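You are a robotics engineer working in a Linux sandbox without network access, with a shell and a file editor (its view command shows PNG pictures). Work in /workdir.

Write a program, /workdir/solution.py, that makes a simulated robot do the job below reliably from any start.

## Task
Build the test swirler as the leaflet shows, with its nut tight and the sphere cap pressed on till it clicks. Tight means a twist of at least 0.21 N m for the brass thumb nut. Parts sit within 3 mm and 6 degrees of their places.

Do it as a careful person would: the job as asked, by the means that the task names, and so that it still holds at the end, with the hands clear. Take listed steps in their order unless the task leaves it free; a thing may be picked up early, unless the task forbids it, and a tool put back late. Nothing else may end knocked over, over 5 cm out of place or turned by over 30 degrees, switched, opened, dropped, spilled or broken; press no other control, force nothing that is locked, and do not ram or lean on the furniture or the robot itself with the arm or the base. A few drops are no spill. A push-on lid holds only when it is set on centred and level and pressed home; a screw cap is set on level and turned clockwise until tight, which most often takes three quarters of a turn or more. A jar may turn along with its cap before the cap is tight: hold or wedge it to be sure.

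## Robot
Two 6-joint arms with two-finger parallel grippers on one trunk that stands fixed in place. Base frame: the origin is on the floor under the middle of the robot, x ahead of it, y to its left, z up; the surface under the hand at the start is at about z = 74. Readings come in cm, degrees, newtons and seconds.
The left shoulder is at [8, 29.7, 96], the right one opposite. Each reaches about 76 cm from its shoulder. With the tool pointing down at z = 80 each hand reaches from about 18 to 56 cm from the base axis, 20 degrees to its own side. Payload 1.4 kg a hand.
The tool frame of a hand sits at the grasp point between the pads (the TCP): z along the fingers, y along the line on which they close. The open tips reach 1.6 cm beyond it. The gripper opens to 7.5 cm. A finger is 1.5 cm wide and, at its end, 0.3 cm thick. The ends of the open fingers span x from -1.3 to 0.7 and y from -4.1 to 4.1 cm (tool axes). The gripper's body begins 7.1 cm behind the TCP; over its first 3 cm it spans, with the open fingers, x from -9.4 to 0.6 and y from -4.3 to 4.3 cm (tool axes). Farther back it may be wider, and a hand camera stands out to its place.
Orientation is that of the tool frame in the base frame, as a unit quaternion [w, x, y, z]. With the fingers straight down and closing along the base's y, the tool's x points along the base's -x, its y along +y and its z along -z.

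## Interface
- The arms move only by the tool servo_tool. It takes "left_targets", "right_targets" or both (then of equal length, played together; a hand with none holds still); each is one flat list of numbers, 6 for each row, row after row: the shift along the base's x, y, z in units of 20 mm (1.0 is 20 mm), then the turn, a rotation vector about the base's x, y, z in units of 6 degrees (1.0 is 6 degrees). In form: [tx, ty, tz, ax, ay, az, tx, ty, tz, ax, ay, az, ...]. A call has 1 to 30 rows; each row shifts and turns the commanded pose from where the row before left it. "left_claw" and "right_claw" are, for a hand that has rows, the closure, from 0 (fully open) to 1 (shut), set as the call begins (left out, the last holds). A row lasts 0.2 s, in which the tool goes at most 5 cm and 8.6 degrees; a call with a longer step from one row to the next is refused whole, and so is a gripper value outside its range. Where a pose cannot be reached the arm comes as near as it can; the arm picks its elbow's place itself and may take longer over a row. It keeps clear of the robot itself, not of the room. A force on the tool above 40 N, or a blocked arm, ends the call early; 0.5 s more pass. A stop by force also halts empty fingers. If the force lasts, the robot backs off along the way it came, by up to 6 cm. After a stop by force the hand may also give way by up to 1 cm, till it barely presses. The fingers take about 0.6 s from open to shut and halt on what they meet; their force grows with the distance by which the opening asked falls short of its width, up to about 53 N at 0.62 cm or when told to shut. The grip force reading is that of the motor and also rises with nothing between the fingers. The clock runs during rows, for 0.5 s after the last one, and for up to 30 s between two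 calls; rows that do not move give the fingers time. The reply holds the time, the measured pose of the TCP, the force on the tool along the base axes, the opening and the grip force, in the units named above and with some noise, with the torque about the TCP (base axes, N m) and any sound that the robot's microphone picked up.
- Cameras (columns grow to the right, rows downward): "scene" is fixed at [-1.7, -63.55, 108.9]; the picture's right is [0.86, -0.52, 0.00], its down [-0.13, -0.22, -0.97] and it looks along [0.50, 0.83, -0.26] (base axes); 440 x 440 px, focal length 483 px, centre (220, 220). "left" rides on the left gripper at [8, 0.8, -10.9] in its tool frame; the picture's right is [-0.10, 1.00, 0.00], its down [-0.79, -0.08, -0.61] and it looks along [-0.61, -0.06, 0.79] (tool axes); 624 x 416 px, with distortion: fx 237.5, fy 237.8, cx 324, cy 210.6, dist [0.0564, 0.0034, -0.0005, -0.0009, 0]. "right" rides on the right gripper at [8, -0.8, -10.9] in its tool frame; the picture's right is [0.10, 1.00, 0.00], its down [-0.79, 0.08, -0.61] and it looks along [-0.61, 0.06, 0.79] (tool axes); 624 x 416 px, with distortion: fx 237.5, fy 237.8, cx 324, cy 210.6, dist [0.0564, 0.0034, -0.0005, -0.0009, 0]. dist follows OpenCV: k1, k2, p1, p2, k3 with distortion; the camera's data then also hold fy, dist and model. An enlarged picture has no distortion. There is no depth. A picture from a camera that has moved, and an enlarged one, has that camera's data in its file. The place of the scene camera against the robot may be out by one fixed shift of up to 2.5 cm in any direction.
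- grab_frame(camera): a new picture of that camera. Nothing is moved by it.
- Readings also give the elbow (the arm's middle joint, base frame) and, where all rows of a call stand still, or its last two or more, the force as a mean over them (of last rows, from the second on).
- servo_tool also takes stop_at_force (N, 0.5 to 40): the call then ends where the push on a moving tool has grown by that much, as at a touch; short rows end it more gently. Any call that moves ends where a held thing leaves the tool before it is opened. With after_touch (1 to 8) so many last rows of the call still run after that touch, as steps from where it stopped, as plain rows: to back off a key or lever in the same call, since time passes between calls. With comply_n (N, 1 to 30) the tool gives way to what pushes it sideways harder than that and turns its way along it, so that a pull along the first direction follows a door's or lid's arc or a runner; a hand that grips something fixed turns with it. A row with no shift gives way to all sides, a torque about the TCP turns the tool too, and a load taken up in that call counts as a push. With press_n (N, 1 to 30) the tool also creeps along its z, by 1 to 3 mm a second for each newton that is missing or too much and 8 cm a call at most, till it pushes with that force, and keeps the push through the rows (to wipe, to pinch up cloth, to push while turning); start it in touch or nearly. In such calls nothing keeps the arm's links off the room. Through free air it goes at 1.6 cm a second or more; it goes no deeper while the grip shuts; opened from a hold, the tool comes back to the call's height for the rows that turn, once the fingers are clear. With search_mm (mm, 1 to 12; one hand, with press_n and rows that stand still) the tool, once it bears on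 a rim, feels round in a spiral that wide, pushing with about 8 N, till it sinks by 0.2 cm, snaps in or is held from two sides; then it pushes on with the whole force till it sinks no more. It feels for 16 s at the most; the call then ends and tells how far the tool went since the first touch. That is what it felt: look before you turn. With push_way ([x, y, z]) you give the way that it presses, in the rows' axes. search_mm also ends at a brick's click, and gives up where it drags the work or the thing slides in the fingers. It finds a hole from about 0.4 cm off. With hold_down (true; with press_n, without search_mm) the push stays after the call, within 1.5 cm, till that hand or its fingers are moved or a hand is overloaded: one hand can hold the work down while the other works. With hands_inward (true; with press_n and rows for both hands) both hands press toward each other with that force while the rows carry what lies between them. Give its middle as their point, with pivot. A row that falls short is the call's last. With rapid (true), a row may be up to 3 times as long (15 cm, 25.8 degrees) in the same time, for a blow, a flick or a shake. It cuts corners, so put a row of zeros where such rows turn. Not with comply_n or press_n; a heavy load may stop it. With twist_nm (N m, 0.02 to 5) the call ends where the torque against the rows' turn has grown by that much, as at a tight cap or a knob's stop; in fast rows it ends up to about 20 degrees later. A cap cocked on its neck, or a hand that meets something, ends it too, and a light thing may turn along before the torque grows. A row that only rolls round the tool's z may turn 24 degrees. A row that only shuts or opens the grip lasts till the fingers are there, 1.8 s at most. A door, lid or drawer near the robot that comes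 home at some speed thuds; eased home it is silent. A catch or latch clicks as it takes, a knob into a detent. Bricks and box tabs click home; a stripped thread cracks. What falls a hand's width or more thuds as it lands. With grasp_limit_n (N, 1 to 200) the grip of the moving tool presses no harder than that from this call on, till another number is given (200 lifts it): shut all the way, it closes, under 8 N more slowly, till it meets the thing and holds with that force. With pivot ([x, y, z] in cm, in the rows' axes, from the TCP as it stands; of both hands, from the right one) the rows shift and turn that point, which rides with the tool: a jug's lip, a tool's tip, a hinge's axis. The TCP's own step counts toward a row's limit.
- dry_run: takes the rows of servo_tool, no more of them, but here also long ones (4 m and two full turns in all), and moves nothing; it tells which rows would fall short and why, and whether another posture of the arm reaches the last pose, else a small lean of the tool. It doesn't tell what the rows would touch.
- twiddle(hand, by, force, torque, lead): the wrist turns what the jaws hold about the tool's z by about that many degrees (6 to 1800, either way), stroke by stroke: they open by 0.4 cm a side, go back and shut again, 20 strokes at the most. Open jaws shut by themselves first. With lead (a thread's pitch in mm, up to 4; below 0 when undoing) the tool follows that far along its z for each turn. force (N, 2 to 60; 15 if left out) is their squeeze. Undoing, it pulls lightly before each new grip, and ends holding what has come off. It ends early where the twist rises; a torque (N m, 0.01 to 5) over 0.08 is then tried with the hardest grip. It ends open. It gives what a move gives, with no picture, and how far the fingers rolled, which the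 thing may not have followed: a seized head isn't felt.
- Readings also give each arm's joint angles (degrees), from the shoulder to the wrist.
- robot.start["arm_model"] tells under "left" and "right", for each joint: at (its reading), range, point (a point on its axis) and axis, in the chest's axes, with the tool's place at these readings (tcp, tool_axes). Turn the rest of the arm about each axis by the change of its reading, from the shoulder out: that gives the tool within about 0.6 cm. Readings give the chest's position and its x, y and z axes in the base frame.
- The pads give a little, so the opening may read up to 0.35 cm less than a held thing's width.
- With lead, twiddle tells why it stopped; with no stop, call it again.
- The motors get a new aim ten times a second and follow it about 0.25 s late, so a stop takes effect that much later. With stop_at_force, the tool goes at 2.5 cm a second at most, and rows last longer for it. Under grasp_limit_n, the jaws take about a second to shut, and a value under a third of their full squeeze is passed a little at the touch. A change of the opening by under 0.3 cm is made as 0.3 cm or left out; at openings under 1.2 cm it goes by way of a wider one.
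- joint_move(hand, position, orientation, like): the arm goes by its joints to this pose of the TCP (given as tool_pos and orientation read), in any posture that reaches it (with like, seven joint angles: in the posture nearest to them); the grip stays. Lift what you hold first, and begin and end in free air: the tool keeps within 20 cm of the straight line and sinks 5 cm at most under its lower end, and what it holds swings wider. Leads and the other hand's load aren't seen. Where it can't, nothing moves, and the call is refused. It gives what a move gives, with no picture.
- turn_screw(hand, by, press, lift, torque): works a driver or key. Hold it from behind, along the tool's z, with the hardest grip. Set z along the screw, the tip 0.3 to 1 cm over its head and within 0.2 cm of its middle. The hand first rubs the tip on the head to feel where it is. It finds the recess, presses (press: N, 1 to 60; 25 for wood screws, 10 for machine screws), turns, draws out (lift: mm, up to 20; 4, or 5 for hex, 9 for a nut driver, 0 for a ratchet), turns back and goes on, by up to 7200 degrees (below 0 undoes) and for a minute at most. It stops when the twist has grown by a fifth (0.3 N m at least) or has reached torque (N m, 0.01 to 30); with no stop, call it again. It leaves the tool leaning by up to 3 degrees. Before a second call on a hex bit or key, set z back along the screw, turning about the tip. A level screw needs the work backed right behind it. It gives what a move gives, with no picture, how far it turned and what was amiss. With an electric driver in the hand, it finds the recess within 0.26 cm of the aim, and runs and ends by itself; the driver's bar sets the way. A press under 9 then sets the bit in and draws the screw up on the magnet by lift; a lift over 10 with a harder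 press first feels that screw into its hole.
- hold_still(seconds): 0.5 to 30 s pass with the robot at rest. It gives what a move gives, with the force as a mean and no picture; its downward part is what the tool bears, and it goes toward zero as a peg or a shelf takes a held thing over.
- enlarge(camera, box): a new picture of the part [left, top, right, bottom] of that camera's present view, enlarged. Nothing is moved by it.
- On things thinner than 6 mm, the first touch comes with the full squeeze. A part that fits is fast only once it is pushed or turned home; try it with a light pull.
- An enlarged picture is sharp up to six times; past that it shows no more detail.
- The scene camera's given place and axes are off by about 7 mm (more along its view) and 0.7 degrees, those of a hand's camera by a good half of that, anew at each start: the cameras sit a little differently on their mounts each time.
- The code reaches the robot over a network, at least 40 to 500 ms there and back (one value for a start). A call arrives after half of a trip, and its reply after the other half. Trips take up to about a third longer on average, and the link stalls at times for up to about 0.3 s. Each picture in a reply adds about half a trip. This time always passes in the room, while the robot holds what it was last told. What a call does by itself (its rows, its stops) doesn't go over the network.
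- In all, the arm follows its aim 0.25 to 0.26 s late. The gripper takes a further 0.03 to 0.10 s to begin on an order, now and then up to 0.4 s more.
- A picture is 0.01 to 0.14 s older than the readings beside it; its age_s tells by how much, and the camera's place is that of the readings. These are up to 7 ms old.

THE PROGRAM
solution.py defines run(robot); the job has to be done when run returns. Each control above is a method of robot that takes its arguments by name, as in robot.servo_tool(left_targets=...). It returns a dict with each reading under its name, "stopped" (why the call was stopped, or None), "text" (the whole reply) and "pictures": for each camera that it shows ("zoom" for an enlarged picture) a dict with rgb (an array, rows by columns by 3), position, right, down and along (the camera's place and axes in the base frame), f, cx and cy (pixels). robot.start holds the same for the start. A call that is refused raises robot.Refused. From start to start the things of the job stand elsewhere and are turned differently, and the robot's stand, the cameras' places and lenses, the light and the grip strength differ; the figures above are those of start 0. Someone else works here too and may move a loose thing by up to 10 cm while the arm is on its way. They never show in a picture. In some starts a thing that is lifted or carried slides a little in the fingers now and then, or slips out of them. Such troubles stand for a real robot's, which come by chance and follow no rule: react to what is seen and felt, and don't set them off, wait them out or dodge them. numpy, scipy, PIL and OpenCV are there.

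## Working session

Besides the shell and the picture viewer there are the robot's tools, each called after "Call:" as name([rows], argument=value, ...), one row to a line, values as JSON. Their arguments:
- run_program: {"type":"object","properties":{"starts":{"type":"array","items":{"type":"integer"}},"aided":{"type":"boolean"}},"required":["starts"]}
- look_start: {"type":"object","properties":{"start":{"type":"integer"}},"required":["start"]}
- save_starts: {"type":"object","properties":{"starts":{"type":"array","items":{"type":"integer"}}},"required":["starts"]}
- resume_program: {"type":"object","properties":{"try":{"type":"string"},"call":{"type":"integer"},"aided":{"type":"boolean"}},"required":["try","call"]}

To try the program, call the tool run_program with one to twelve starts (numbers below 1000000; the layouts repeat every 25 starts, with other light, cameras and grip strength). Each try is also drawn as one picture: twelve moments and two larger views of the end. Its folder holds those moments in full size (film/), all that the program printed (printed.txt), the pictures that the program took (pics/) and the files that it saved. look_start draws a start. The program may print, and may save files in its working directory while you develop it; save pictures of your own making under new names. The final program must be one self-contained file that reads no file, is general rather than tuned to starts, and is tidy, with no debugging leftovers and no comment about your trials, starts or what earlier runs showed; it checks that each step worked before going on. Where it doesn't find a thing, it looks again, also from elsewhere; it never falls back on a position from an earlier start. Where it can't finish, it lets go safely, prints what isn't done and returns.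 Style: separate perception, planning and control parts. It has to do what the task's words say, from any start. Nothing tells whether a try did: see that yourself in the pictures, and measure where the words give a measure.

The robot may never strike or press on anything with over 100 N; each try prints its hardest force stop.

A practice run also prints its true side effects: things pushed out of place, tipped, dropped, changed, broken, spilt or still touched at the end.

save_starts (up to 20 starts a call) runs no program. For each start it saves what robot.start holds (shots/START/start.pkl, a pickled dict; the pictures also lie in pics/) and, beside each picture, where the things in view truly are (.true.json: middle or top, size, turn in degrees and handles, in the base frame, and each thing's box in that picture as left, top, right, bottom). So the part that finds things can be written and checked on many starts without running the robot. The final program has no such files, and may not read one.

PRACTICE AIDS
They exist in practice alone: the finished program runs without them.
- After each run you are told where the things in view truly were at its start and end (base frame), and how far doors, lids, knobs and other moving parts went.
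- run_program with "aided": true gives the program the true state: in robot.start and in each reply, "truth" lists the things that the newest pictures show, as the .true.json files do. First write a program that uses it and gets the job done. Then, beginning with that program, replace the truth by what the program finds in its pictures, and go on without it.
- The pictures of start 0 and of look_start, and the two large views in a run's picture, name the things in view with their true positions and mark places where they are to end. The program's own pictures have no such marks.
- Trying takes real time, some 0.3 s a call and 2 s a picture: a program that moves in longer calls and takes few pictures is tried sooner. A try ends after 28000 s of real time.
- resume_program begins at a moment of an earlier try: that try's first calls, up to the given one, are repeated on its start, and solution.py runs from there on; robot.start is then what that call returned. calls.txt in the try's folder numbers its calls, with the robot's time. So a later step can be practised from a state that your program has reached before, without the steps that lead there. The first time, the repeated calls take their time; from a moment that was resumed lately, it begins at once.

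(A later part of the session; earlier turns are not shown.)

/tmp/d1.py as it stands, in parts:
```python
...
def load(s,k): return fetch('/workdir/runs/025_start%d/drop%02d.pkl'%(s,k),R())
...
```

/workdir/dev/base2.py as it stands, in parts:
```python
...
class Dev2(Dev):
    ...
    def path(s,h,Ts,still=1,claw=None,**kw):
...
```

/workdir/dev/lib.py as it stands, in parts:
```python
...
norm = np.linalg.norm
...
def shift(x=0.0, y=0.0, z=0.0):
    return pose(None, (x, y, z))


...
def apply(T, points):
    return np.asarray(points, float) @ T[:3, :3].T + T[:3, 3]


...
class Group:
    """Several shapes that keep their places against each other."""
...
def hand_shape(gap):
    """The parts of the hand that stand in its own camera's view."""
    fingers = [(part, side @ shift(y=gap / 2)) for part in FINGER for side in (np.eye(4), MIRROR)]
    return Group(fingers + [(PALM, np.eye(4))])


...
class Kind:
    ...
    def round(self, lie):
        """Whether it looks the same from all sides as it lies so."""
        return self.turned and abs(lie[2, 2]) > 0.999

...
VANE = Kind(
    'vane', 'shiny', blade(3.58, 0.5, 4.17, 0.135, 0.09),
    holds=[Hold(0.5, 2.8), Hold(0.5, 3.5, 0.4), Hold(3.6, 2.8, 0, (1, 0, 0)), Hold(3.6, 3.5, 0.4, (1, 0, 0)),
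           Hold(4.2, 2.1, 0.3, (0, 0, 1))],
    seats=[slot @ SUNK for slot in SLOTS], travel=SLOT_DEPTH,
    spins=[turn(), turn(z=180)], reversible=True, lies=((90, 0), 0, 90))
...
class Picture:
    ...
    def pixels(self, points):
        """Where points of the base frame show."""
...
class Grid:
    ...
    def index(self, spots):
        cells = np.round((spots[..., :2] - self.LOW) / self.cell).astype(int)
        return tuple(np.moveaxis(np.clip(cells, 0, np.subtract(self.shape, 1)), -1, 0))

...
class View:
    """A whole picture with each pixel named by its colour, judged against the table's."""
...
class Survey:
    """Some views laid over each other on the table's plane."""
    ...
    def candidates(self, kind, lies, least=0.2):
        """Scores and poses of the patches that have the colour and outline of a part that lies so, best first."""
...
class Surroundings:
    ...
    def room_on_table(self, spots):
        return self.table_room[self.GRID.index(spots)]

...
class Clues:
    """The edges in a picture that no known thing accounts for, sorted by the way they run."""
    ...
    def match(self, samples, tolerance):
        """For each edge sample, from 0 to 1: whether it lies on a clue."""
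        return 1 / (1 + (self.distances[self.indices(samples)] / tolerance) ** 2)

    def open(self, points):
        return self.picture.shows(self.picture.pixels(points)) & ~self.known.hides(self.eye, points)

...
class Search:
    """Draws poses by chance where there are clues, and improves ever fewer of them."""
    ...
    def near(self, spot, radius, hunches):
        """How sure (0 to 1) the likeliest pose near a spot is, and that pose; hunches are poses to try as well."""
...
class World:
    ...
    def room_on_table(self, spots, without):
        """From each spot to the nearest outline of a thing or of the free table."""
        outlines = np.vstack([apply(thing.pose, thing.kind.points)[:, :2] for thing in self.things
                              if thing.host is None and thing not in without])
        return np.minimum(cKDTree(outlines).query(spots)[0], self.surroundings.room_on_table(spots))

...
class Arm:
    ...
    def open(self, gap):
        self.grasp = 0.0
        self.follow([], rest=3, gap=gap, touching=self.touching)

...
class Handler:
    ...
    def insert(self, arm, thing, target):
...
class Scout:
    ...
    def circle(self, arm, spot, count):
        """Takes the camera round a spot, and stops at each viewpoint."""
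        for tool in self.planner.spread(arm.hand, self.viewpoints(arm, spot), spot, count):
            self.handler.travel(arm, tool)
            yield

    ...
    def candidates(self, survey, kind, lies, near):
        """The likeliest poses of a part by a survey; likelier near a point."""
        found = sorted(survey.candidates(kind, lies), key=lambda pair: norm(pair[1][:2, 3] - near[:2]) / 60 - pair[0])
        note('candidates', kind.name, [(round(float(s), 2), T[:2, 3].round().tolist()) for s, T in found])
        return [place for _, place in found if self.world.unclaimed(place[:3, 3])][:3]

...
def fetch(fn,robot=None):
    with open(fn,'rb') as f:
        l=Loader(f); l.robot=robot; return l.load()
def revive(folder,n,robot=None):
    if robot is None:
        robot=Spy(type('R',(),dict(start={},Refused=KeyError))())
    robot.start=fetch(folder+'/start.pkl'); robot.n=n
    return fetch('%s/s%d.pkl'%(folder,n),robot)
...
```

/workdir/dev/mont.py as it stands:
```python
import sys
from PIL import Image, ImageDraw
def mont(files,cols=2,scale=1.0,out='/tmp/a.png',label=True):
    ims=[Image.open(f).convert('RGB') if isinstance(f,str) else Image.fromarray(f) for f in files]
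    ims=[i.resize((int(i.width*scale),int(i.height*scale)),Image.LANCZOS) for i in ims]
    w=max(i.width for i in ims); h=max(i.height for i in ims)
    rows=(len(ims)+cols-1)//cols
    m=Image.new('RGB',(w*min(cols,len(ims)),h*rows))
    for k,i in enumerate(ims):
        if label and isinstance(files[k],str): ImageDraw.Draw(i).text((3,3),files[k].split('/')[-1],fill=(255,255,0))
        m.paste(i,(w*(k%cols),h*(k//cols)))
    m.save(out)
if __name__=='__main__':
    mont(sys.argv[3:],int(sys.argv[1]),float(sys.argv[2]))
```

```bash
cd /workdir; ls runs/034_start132/fits | awk -F_ '$1>=455 && $1<=545' | tr '\n' ' '; d=runs/034_start132/fits; python3 dev/mont.py 3 0.65 $d/0458_shroud.jpg $d/0500_plug.jpg $d/0507_plate.jpg $d/0511_plate.jpg $d/0514_plate.jpg $d/0515_plate.jpg; awk '$1>=511 && $1<=570' runs/034_start132/notes.txt | grep -v route | cut -c1-200; awk '$1>=915' runs/034_start132/notes.txt | cut -c1-200
```

```text
0456_plate.jpg 0456_shroud.jpg 0458_plate.jpg 0458_shroud.jpg 0461_plug.jpg 0500_plug.jpg 0507_plate.jpg 0509_plate.jpg 0511_plate.jpg 0514_plate.jpg 0515_plate.jpg 0516_plate.jpg 0537_plate.jpg 0538_plate.jpg 0539_plate.jpg 0541_plate.jpg 0542_plate.jpg 0543_plate.jpg 511   fit back plate 0.29 1194 [0.10 0.28 0.10 -0.51 -0.49 0.18]
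511 !! TROUBLE the back plate is not where it was
511 ## clock 1175.90 cpu 245.22 neck plug put on
514   fit back plate 0.33 1252 [-0.31 -0.08 0.07 0.04 0.20 -9.86]
515   fit back plate 0.37 860 [0.06 4.31 0.00 0.00 0.00 0.10]
516   fit back plate 0.33 1272 [-0.01 0.06 0.10 0.09 0.14 -0.01]
534 candidates back plate [(0.87, [41.0, 7.0]), (0.39, [80.0, 12.0]), (0.48, [50.0, -42.0]), (0.56, [65.0, -42.0]), (0.33, [77.0, -22.0]), (0.37, [55.0, -56.0])]
537   fit back plate 0.32 1195 [0.29 -0.05 0.05 -0.29 0.16 5.33]
538   fit back plate 0.31 813 [-0.24 -0.13 0.00 0.00 -0.00 5.29]
539   fit back plate 0.33 1186 [-0.01 0.05 0.00 0.33 0.03 -10.06]
539 !! TROUBLE the back plate is not to be found
539 ## clock 1319.70 cpu 395.34 neck plug put on
541   fit back plate 0.31 1267 [0.16 0.29 -0.02 0.02 -0.14 -0.03]
542   fit back plate 0.26 858 [4.23 -0.18 0.00 0.00 0.00 2.43]
543   fit back plate 0.30 1302 [0.23 0.42 -0.04 0.05 -0.06 -2.86]
562 candidates back plate [(0.84, [41.0, 7.0]), (0.36, [80.0, 10.0]), (0.47, [51.0, -42.0]), (0.55, [66.0, -42.0]), (0.33, [57.0, -56.0]), (0.27, [47.0, -57.0])]
564   fit back plate 0.32 1293 [0.09 -0.11 0.05 -0.09 -0.08 4.87]
565   fit back plate 0.33 890 [4.12 0.09 0.00 0.00 0.00 4.51]
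566   fit back plate 0.32 1284 [0.01 0.00 0.02 -0.05 -0.11 10.34]
566 !! TROUBLE the back plate is not to be found
566 ## clock 1535.90 cpu 525.99 neck plug put on
568   fit back plate 0.32 1208 [0.12 0.23 -0.01 -0.11 0.07 -9.78]
569   fit back plate 0.35 801 [0.04 0.16 -0.00 0.00 -0.00 0.07]
570   fit back plate 0.32 1197 [0.02 0.01 -0.06 -0.10 -0.04 0.04]
915   route -0.80 9
917   route -0.80 9
919   route -0.80 10
921   route -0.80 18
922   route -0.80 15
924   route -0.80 8
926   route -0.80 8
928   route -0.80 7
930 candidates back plate [(0.88, [41.0, 7.0]), (0.5, [50.0, -41.0]), (0.28, [78.0, 11.0]), (0.54, [66.0, -42.0]), (0.35, [47.0, -56.0]), (0.31, [55.0, -56.0])]
930   route -0.80 13
932   fit back plate 0.31 1172 [0.06 -0.06 -0.05 0.08 -0.24 5.37]
933   fit back plate 0.32 798 [-0.09 -0.20 -0.00 -0.00 0.00 5.28]
934   fit back plate 0.31 1160 [0.00 0.04 0.07 -0.57 0.08 -0.04]
934 !! TROUBLE the back plate is not to be found
934   route -0.80 27
935   route -0.80 24
938 STOP stopped in row 8 (left hand): the force on the tool passed i
938 down [0.52 2.06 4.64 3.82 -0.70 1.59] [0.0, -0.2, 2.3]
938 letting go [0.56 2.28 4.64 3.82 -0.70 1.59]
941   route -0.80 16
942   route -0.80 6
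943 ## end 4486.80 cpu 2414.73
```

View /tmp/a.png

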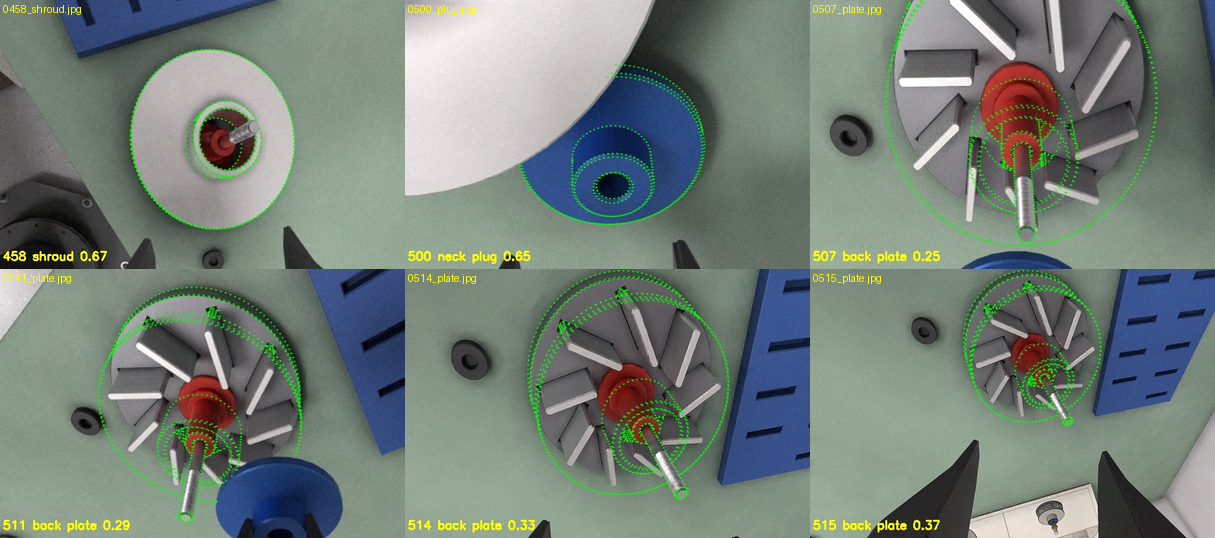

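```bash
cd /workdir; cat > /tmp/v.py <<'E'
import sys; sys.path.insert(0,'dev')
from lib import *
kind,pics,world,a=fetch('runs/034_start129/search%d.pkl'%int(sys.argv[1]))
s=world.surroundings; g=s.GRID
for y in (20,25,28,30,33,36): print(y,[round(float(s.room_on_table(np.array([x,y]))),1) for x in range(60,74)],[int(s.heights[g.index(np.array([x,y]))]) for x in range(60,74)])
ims=[]
for p,_,_,_ in pics:
    im=p.rgb.copy()
    for T in (shift(67.2,28,78.4),shift(66.5,25.8,75.9),shift(52.3,30.3,76.5)): 
        u,v=p.pixels(T[:3,3]); cv2.circle(im,(int(u),int(v)),12,(255,0,0),1)
    ims.append(im)
cv2.imwrite('/tmp/a.png',np.vstack([np.hstack(ims[:2]),np.hstack(ims[2:])])[...,::-1])
E
python3 /tmp/v.py 407; ls runs/034_start129/search* | wc -l; grep -E "inspected|found" runs/034_start129/notes.txt | awk '$1>1560' | cut -c1-200 | tail -32
```

```text
20 [7.9, 7.0, 6.0, 5.0, 4.0, 3.0, 2.0, 1.0, 0.0, 0.0, 0.0, 0.0, 0.0, 0.0] [0, 0, 0, 0, 0, 0, 0, 0, 36, 36, 36, 36, 36, 36]
25 [8.0, 7.0, 6.0, 5.0, 4.0, 3.0, 2.0, 1.0, 0.0, 0.0, 0.0, 0.0, 0.0, 0.0] [0, 0, 0, 0, 0, 0, 0, 0, 36, 36, 36, 36, 36, 36]
28 [8.1, 7.1, 6.1, 5.1, 4.1, 3.2, 2.2, 1.4, 0.5, 0.0, 0.0, 0.0, 0.0, 0.0] [0, 0, 0, 0, 0, 0, 0, 0, 0, 36, 36, 36, 36, 36]
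30 [8.5, 7.5, 6.5, 5.5, 4.5, 3.5, 2.5, 1.5, 0.5, 0.0, 0.0, 0.0, 0.0, 0.0] [0, 0, 0, 0, 0, 0, 0, 0, 0, 36, 36, 36, 36, 36]
33 [8.5, 7.5, 6.5, 5.5, 4.5, 3.5, 2.5, 1.5, 0.5, 0.0, 0.0, 0.0, 0.0, 0.0] [0, 0, 0, 0, 0, 0, 0, 0, 0, 36, 36, 36, 36, 36]
36 [8.5, 7.5, 6.5, 5.5, 4.5, 3.5, 2.5, 1.5, 0.5, 0.0, 0.0, 0.0, 0.0, 0.0] [0, 0, 0, 0, 0, 0, 0, 0, 0, 36, 36, 36, 36, 36]
115
1772   found 0.33 [68.06 30.14 77.51] 112.11 0.30 [67.90 30.88 77.73] 45.55 0.29 [68.84 31.60 75.58] 49.86
1772 * inspected vane [67.32 31.46 75.89] 3 -> 0.33 [67.85 30.28 77.58] 110.83
1784   found 0.37 [66.72 25.61 75.61] 106.94 0.35 [67.16 31.98 76.53] 115.47 0.34 [67.18 29.48 76.61] 113.04
1784 * inspected vane [67.01 28.62 77.99] 3 -> 0.21 [66.84 25.51 75.49] 107.94
1797   found 0.47 [52.25 30.29 76.46] 11.09 0.40 [51.70 30.09 76.91] 174.24 0.40 [52.16 30.41 76.55] 171.42
1797 * inspected vane [52.36 30.11 75.50] 10 -> 0.47 [52.29 30.32 76.45] 11.48
1809   found 0.45 [52.31 30.39 76.39] 11.66 0.44 [52.27 30.40 76.51] 168.39 0.40 [52.14 30.34 76.99] 12.88
1809 * inspected vane [52.29 30.32 76.45] 3 -> 0.45 [52.28 30.37 76.43] 11.53
1839   found 0.52 [67.03 35.19 75.96] 66.01 0.43 [67.20 32.21 76.07] 70.03 0.39 [67.28 34.30 75.48] 113.34
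1839 * inspected vane [53.69 33.31 75.50] 10 -> 0.52 [67.20 35.33 75.83] 66.06
1851   found 0.45 [67.13 31.12 76.47] 114.00 0.38 [66.84 29.90 78.26] 102.59 0.36 [67.12 29.54 78.22] 116.40
1851 * inspected vane [67.20 35.33 75.83] 3 -> 0.28 [67.26 31.16 76.40] 115.79
1863   found 0.34 [33.88 4.62 74.48] 78.96 0.29 [34.06 4.95 74.70] 110.25 0.29 [34.82 5.30 74.93] 96.70
1863 * inspected vane [44.06 12.17 75.50] 10 -> 0.34 [33.79 4.45 74.57] 84.16
1875   found 0.18 [34.41 4.28 75.23] 81.83 0.17 [34.72 4.64 75.56] 177.40 0.16 [34.86 4.33 75.59] 3.31
1875 * inspected vane [33.79 4.45 75.50] 3 -> 0.11 [34.27 4.06 75.15] 81.96
1887   found 0.39 [60.24 38.19 76.75] 65.36 0.28 [66.27 36.73 75.25] 97.45 0.28 [67.94 38.09 75.14] 65.66
1887 * inspected vane [58.51 43.34 75.50] 10 -> 0.35 [60.26 38.24 76.68] 64.21
1899   found 0.57 [67.14 35.00 75.26] 110.85 0.34 [62.23 37.35 76.15] 63.21 0.33 [67.09 37.45 75.43] 127.24
1899 * inspected vane [60.26 38.24 76.68] 3 -> 0.30 [67.35 34.97 75.20] 113.69
1911   found 0.38 [52.45 30.32 76.75] 18.20 0.37 [52.07 30.33 76.59] 173.37 0.36 [52.40 30.36 76.87] 162.40
1911 * inspected vane [50.01 28.62 75.50] 10 -> 0.34 [52.29 30.33 76.53] 11.58
1923   found 0.48 [52.46 30.34 76.56] 16.81 0.47 [52.37 30.30 76.71] 163.88 0.43 [52.40 30.28 76.50] 10.60
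1923 * inspected vane [52.29 30.33 76.53] 3 -> 0.35 [52.24 30.27 76.56] 11.93
1935   found 0.43 [66.23 15.19 75.83] 79.16 0.41 [66.15 16.08 76.31] 117.31 0.40 [66.11 13.69 75.87] 100.09
1935 * inspected vane [58.51 13.89 75.50] 10 -> 0.43 [66.25 15.31 75.75] 81.74
1947   found 0.44 [66.06 12.56 76.23] 68.76 0.39 [66.46 18.58 75.96] 112.77 0.38 [66.19 13.13 75.81] 100.71
1947 * inspected vane [66.25 15.31 75.75] 3 -> 0.38 [66.11 12.59 76.20] 68.33
2078   found 0.79 [27.99 16.09 74.45] 177.38 0.78 [27.99 16.09 74.46] 1.57 0.36 [27.95 16.00 74.73] 87.12
2078 * inspected collar [28.39 15.83 75.50] 10 -> 0.79 [27.99 16.09 74.49] 178.17
2091   found 0.90 [28.04 16.08 74.38] 179.51 0.89 [28.04 16.08 74.36] 0.34 0.46 [28.05 16.12 74.92] 84.13
2091 * inspected collar [27.99 16.09 75.50] 3 -> 0.90 [28.04 16.08 74.38] 179.52
```

View /tmp/a.png

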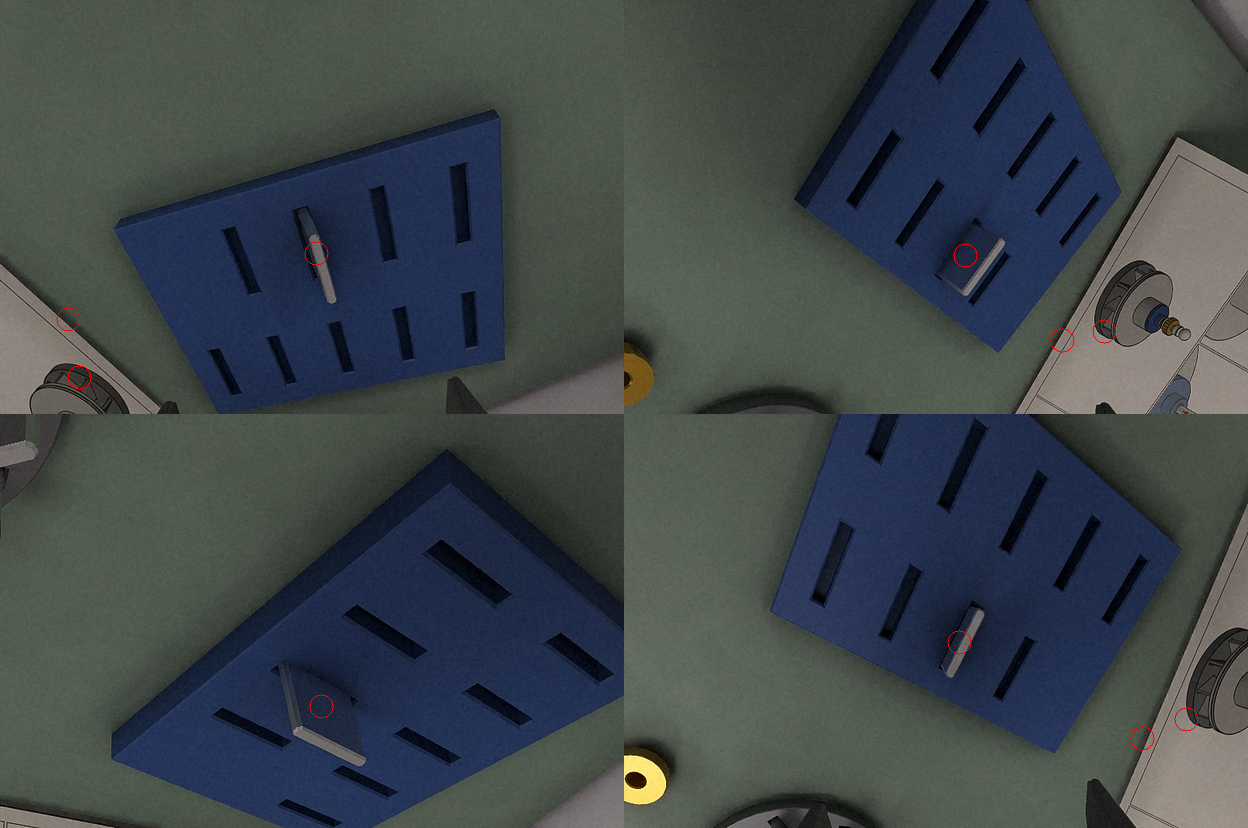

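```bash
cd /workdir; ls dev; cat > /tmp/p.py <<'E'
import re,glob,numpy as np,pickle
np.set_printoptions(precision=1,suppress=True,linewidth=200)
for f in sorted(glob.glob('runs/0[23]*_start*/notes.txt')):
    if f[5:8] not in('024','027','031','033','034'): continue
    try: log={l[0]:l for l in pickle.load(open(f[:-9]+'log.pkl','rb'))}
    except Exception: continue
    cur=None
    for l in open(f):
        p=l.split()
        if len(p)<3 or not p[0].isdigit(): continue
        if p[1]=='==': cur=l if 'back plate [' in l else None
        if p[1]=='shut' and cur:
            n=int(p[0]); m=re.match(r'\d+ == .*? \[(\S+) (\S+) \S+\] (\w+) cost (\S+) w (\S+) lean (\S+)',cur); h=m[3]
            if n+2 not in log or log[n+1][1]!='servo_tool': continue
            p0=np.array(log[n][3][h+'_tool_pos']); cum=0; out=[]
            for k in (1,2):
                cum=cum+np.reshape(log[n+k][2][h+'_targets'],(-1,6)).sum(0)*[2,2,2,6,6,6]
                d=np.array(log[n+k][3][h+'_tool_pos'])-p0; out+=[cum[:3],d,log[n+k][3][h+'_ft_force'][2]]
            if float(m[1])>53: print(f[5:-10],h[0],m[1],m[2],m[6],'z%.0f'%p0[2],*out,'err %.1f'%np.linalg.norm(out[3]-out[4]),'rot %.1f'%np.linalg.norm(cum[3:]),bool(log[n+2][3]['stopped']))
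E
python3 /tmp/p.py; python3 -c "
import pickle
print(pickle.load(open('runs/034_start134/log.pkl','rb'))[120][3]['text'][:1500])"
```

```text
__pycache__
base.py
base2.py
brief.sh
build.sh
calib.pkl
drops.py
e1.py
exp.py
exp2.py
lib.py
mont.py
peek.py
plan.py
stray.py
tail.py
vis.py
vis0.py
024_start10 l 54.85 16.27 15.00 z85 [ 1.8 -0.6  5.2] [ 0.  -0.   0.2] -12.9 [ 1.6 -0.5  7. ] [-0.5  0.1  1. ] -15.1 err 6.4 rot 7.4 False
024_start3 l 55.47 14.14 25.00 z84 [ 1.5 -1.7  6.7] [ 0.  -0.2  0.4] -12.9 [ 1.3 -1.4  8.3] [-0.2  0.3  0.8] -14.6 err 7.9 rot 9.6 False
024_start5 l 58.58 9.12 35.00 z85 [ 2.6 -1.   7.3] [-0.2  0.1  0.3] -10.8 [ 2.6 -1.   9.1] [-1.1  0.4  0.4] -14.2 err 9.6 rot 11.0 False
024_start6 l 54.00 12.55 15.00 z86 [ 1.7 -0.7  5.2] [-0.2 -0.   0.3] -12.5 [ 1.7 -0.6  6.9] [-0.3  0.1  0.8] -16.7 err 6.5 rot 7.9 False
024_start9 l 62.60 7.25 48.00 z83 [ 3.1 -1.2  8.9] [-0.2  0.2  0.4] -11.7 [ 3.1 -1.2 10.6] [-1.   0.4  0.5] -12.8 err 11.0 rot 12.7 False
027_start53 l 55.50 14.03 25.00 z84 [ 1.5 -1.7  6.8] [0.1 0.  0.4] -12.2 [ 1.3 -1.7  8.9] [-0.6  0.3  0.8] -15.3 err 8.5 rot 9.9 False
027_start56 l 53.87 12.63 15.00 z86 [ 1.7 -0.7  5.3] [0.1 0.  0.3] -12.7 [ 1.3 -0.7  7.3] [-0.6  0.1  1.3] -15.9 err 6.3 rot 7.1 False
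027_start59 l 62.59 6.94 48.00 z83 [ 3.1 -1.1  8.9] [-0.2  0.1  0.4] -10.9 [ 3.  -1.1 11.2] [-1.1  0.5  0.5] -14.4 err 11.5 rot 13.0 False
027_start60 l 61.05 13.50 35.00 z85 [ 2.6 -0.9  7.4] [-0.6  0.1  0.3] -10.8 [ 2.8 -1.  10. ] [-1.5  0.5  0.5] -16.7 err 10.5 rot 12.0 False
031_start78 l 55.45 14.36 25.00 z84 [ 1.5 -1.7  6.7] [ 0.1 -0.1  0.4] -12.2 [ 1.1 -1.5  8.7] [-0.4  0.5  0.9] -15.2 err 8.2 rot 9.7 False
031_start80 l 58.56 9.02 35.00 z85 [ 2.6 -1.   7.4] [-0.   0.1  0.3] -11.6 [ 2.4 -1.   9.7] [-1.5  0.6  0.8] -15.7 err 9.9 rot 10.4 False
031_start84 l 62.66 6.91 48.00 z83 [ 3.1 -1.2  8.9] [-0.2  0.1  0.4] -11.2 [ 3.  -1.1 11.2] [-1.6  0.7  0.1] 0.1 err 12.1 rot 12.6 True
033_start103 l 55.47 14.01 25.00 z84 [ 1.4 -1.7  6.7] [ 0.1 -0.1  0.4] -10.5 [ 1.2 -1.5  9. ] [-0.3  0.3  0.7] -15.7 err 8.6 rot 10.2 False
033_start105 l 58.69 8.78 35.00 z85 [ 2.6 -1.   7.3] [0.  0.1 0.3] -11.7 [ 2.3 -0.9  9.6] [-1.3  0.4  0.8] -14.2 err 9.6 rot 10.3 False
033_start106 l 53.85 12.69 15.00 z85 [ 1.7 -0.7  5.2] [ 0.  -0.1  0.3] -14.0 [ 1.4 -0.6  7.5] [-0.7  0.2  1.5] -15.7 err 6.5 rot 7.2 False
033_start110 l 61.07 13.36 35.00 z85 [ 2.6 -1.   7.5] [-0.4  0.1  0.3] -11.1 [ 2.7 -1.   9.9] [-1.2  0.4  0.5] -15.8 err 10.4 rot 11.7 False
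034_start131 l 53.99 12.69 15.00 z85 [ 1.7 -0.7  5.2] [ 0.1 -0.1  0.3] -12.7 [ 1.3 -0.6  7.6] [-0.7  0.2  1.5] -16.4 err 6.5 rot 7.1 False
034_start134 l 62.66 7.11 48.00 z83 [ 3.1 -1.1  8.9] [-0.3  0.1  0.4] -11.7 [ 3.  -1.1 11.2] [-1.7  0.6  0.1] 0.5 err 12.2 rot 12.6 True
034_start135 l 61.11 13.42 35.00 z85 [ 2.6 -0.9  7.5] [-0.2 -0.   0.3] -10.8 [ 2.5 -0.9  9.9] [-1.7  0.5  0.5] -14.4 err 10.4 rot 10.9 False
clock: 280.5
left_tool_pos: [60.4, 9.22, 83.48]
left_orientation: [0.354, 0.132, 0.924, -0.056]
left_ft_force: [-0.2, 0.0, 0.5]
left_mean force: [1.17, 0.07, -14.05]
left_ft_torque: [0.0, 0.07, -0.08]
left_finger_gap: 0.74
left_finger_force: 58.6
left_joint angles: [21.4, 48.9, 0.0, 75.9, 13.2, 93.0, 4.2]
left_elbow: [26.41, 21.99, 113.3]
right_tool_pos: [23.76, -39.4, 97.98]
right_orientation: [0.021, 0.258, 0.966, -0.01]
right_ft_force: [0.5, 0.6, -0.4]
right_mean force: [-0.01, -0.15, 0.4]
right_ft_torque: [0.0, -0.01, -0.01]
right_finger_gap: 7.49
right_finger_force: 0.0
right_joint angles: [-27.9, -8.3, 0.0, 111.9, 73.8, 90.5, 2.0]
right_elbow: [4.39, -29.1, 122.11]
left joints allow a turn about the tool's z of: [120.0, -110.0]
chest position: [0.0, -0.0, 96.01]
chest axes: [[1.0, 0.0, 0.0], [0.0, 1.0, 0.0], [0.0, 0.0, 1.0]]
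stops so far: 1
stopped in row 6 (left hand): the arm was blocked; the commanded pose is now the measured one
```

```bash
cd /workdir; cat dev/plan.py; cat dev/stray.py | head -50; ls /tmp/*.py | tr '\n' ' '; cat > /tmp/mem.py <<'E'
import sys,resource,tracemalloc,time; sys.path.insert(0,'dev')
rss=lambda:resource.getrusage(resource.RUSAGE_SELF).ru_maxrss//1000
from lib import *
import lib
print('import',rss())
tracemalloc.start()
def peak(cls,name):
    plain=getattr(cls,name)
    def f(*a,**k):
        c0=tracemalloc.get_traced_memory()[0]; tracemalloc.reset_peak(); r=plain(*a,**k); p=(tracemalloc.get_traced_memory()[1]-c0)/1e6
        key=cls.__name__+'.'+name; P[key]=max(P.get(key,0),p); return r
    setattr(cls,name,f)
P={}
for c,n in [(Surroundings,'__init__'),(Search,'first_draw'),(Search,'scores'),(Search,'plausible'),(Search,'__init__'),(Search,'fitted'),(Clues,'__init__'),(View,'__init__'),(Survey,'__init__'),(Survey,'candidates')]: peak(c,n)
kind,pics,world,a=fetch('runs/034_start129/search407.pkl'); print('fetch',rss())
job=revive('runs/034_start129',382); cal=job.handler.planner.calibration
clues=[]
for p,vp,hand,read in pics:
    tool=cal.tool(hand,read); hidden=[apply(tool@T,part.corners) for part,T,_ in hand_shape(7.5).members]
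    known=[(t.kind.shape,t.pose) for t in world.things if norm(t.middle-a[0])<30]
    clues.append(Clues(p,View(vp,hand,read,hidden,0.),Group([(hand_shape(7.5),tool)]+known),a[0]))
print('clues',rss())
print(Search(kind,clues,world).near(*a)[0]); print('search',rss())
s=Survey([c.view for c in clues]); s.candidates(VANE,VANE.lies); print(rss()); print(P)
E
python3 /tmp/mem.py
```

```text
"""dry planning on the explored worlds of earlier runs"""
import sys,glob,re; sys.path.insert(0,'/workdir/dev')
from lib import *
def explored(folder):
    ns=sorted(int(re.findall(r's(\d+)\.pkl',f)[0]) for f in glob.glob(folder+'/s[0-9]*.pkl'))
    for n in ns:
        j=revive(folder,n)
        if j.explored: break
    for t in j.world.things: t.__dict__.setdefault('aim_off',np.zeros(3)); t.last_host=None; t.trail=[]
    j.handler.planner.setbacks=Counter(); j.world.leeway=0; return j
def step(j,kind,routes=True):
    P,W=j.handler.planner,j.world; t0=time.time(); m=j.strategy.next_move(kind); dt=time.time()-t0
    if not m and W.leeway<1.5: W.leeway+=.8; return step(j,kind,routes)
    if not m: return None,'NO MOVE %s'%kind.name
    t=m.transfer; th=t.thing; tool=th.pose@t.grip.pose; frm=th.middle
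    place=(m.target.host.pose if m.target.host else np.eye(4))@P.placing(t.hand,th,t.grip,m.target)[1]; end=place@t.grip.pose; bad=''
    if routes:
        if P.route(t.hand,P.home(t.hand),raised(tool,3.5),t.grip.width+t.opening,[]) is None: bad+=' NOROUTE1'
        up=P.way_out(th) if th is not W.plate else 2.5
        th.put(raised(th.pose,up))
        if P.route(t.hand,raised(tool,up),raised(end,m.target.travel+(1.5 if m.target.host else 2.5)),t.grip.width,[th]+W.carried_by(th)) is None: bad+=' NOROUTE2'
    if th.kind.off_balance(place)>1:
        i,T=th.kind.nearest_lie(place); place=shift(*apply(place,th.kind.middle)[:2],TABLE)@turn(z=heading((T@inv(th.kind.lies[i]))[:3,0]))@th.kind.lies[i]; bad+=' tip'
    th.put(place,m.target.host)
    to=m.target.host.kind.name[-5:] if m.target.host else '(%.0f,%.0f L%.0f)'%(*th.middle[:2],lean(th.pose))
    return m,'%s%s%.1f w%.1f%s %.0f/%.0f>%s%s%s'%(th.kind.name.split()[-1][:3],t.hand[0].upper(),t.cost,t.grip.width,'t'*(t.opening<1),lean(tool@POINTING_DOWN),lean(end@POINTING_DOWN),to.replace('plate','P').replace('rack','R'),bad,' %.0fs'%dt*(dt>8)+' lee%.1f'%W.leeway*(W.leeway>0))
def build(j,until=None):
    out=[]
    for kind in ORDER:
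        if kind is until: break
        while j.strategy.loose(kind) and len(out)<45:
            m,s=step(j,kind,until is None); out.append(s)
            if not m: return out
    return out
if __name__=='__main__':
    for f in sys.argv[1:]:
        out=build(explored(f)); print(f,len(out),' | '.join(s for s in out if not re.match(r'vanL(0\.|1\.[0-4]).*>P$',s)),flush=True)
import sys; sys.path.insert(0,'/workdir/dev')
from plan import *
rng=np.random.default_rng(int(sys.argv[1])); kinds=[k for k in ORDER if k.name.split()[-1] in sys.argv[3].split(',')]
for trial in range(int(sys.argv[2])):
    s=rng.choice([0,2,3,4,5,6,7,33,9,10,11]); kind=kinds[trial%len(kinds)]; fn='/tmp/pre_%d_%s.pkl'%(s,kind.name[-3:])
    if not os.path.exists(fn):
        j=explored('runs/024_start%d'%s); build(j,kind); keep(j,fn)
    j=fetch(fn,Spy(type('R',(),dict(start={},Refused=KeyError))())); W=j.world
    if kind is VANE:
        for _ in range(rng.integers(0,8)): step(j,VANE,False)
    th=j.strategy.loose(kind)[0]; origin=th.middle; th.lose()
    for _ in range(999):
        i=rng.integers(len(kind.lies)) if kind is not VANE and kind is not CAP else 0
        f=rng.uniform(); xy=(origin*f+W.plate.middle*(1-f))[:2]+rng.normal(size=2)*4
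        z=TABLE+PLATE_TOP*(norm(xy-W.plate.middle[:2])<6.5 or RACK.shape.distance(apply(inv(W.rack.pose),[*xy,TABLE+.7]))<-.5)
        T=shift(*xy,z)@turn(z=rng.uniform(0,360))@kind.lies[i]
        if W.distance(apply(T,kind.points)+.03*UP).min()>0: break
    th.put(T); out=[]; t0=time.time()
    while th.host is None and len(out)<9:
        m,t=step(j,kind); out.append(t)
        if not m: break
    print('OK ' if th.host else 'BAD',s,'L%.0f'%lean(T),T[:3,3].round(0),'d%.0f'%norm(xy-W.plate.middle[:2]),' | '.join(out),flush=True)
/tmp/bias.py /tmp/col.py /tmp/d1.py /tmp/d2.py /tmp/dry.py /tmp/dry2.py /tmp/dry4.py /tmp/dry5.py /tmp/dry6.py /tmp/dry7.py /tmp/dry9.py /tmp/e.py /tmp/e1.py /tmp/e2.py /tmp/e3.py /tmp/e4.py /tmp/f1.py /tmp/f2.py /tmp/flat.py /tmp/flat2.py /tmp/g1.py /tmp/g2.py /tmp/gl.py /tmp/h1.py /tmp/h2.py /tmp/h3.py /tmp/h4.py /tmp/h5.py /tmp/h6.py /tmp/lay.py /tmp/lean.py /tmp/lib_022.py /tmp/m1.py /tmp/m2.py /tmp/m3.py /tmp/mem.py /tmp/mem2.py /tmp/p.py /tmp/q1.py /tmp/q2.py /tmp/r.py /tmp/r2.py /tmp/regen.py /tmp/st.py /tmp/st2.py /tmp/st3.py /tmp/sub.py /tmp/sv.py /tmp/t0.py /tmp/t1.py /tmp/t2.py /tmp/t3.py /tmp/t4.py /tmp/t5.py /tmp/t6.py /tmp/t7.py /tmp/tau.py /tmp/v.py /tmp/v1.py /tmp/w1.py /tmp/w2.py import 98
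fetch 294
clues 316
0.62431585501331
search 394
395
{'Surroundings.__init__': 171.37936, 'View.__init__': 34.89714, 'Clues.__init__': 105.432608, 'Search.__init__': 5.837504, 'Search.first_draw': 112.464208, 'Search.scores': 89.36156, 'Search.plausible': 32.229484, 'Search.fitted': 0.035254, 'Survey.__init__': 33.000662, 'Survey.candidates': 13.134038}
```

```bash
cd /workdir; ls; wc -l src/*; cat dev/build.sh; cat /tmp/sub.py
```

```text
bak
dev
pics
runs
shots
solution.py
src
start0
    92 src/a_geom.py
   132 src/b_kin.py
   215 src/c_shapes.py
    54 src/d_hand.py
   196 src/e_kit.py
   228 src/f_fit.py
    94 src/g_calib.py
   184 src/h_survey.py
   168 src/i_eyes.py
   151 src/i_search.py
   391 src/k_plan.py
   211 src/l_strategy.py
   138 src/m_control.py
   281 src/n_job.py
   197 src/o_scout.py
   127 src/p_job.py
  2859 total
#!/bin/bash
# build.sh            dev solution;  build.sh RUN N  resume from state;  build.sh final
cd /workdir
cat src/[a-z]_*.py dev/tail.py > dev/lib.py
if [ "$1" = final ]; then cat src/[a-z]_*.py | grep -vE '^\s*(note|shown)\(' > solution.py
elif [ -n "$1" ]; then (cat dev/lib.py; echo "RESUME=('/workdir/runs/$1',$2)") > solution.py
else (cat dev/lib.py; echo "RESUME=None") > solution.py; fi
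python3 -c "import ast;ast.parse(open('solution.py').read())"
def sub(f,*pairs):
    s=open('/workdir/src/'+f).read()
    for a,b in zip(pairs[::2],pairs[1::2]):
        assert s.count(a)==1,(f,a,s.count(a)); s=s.replace(a,b)
    open('/workdir/src/'+f,'w').write(s)
def between(f,a,b,new):
    s=open('/workdir/src/'+f).read(); i=s.index(a); j=s.index(b,i) if b else len(s)
    open('/workdir/src/'+f,'w').write(s[:i]+new+s[j:])
```

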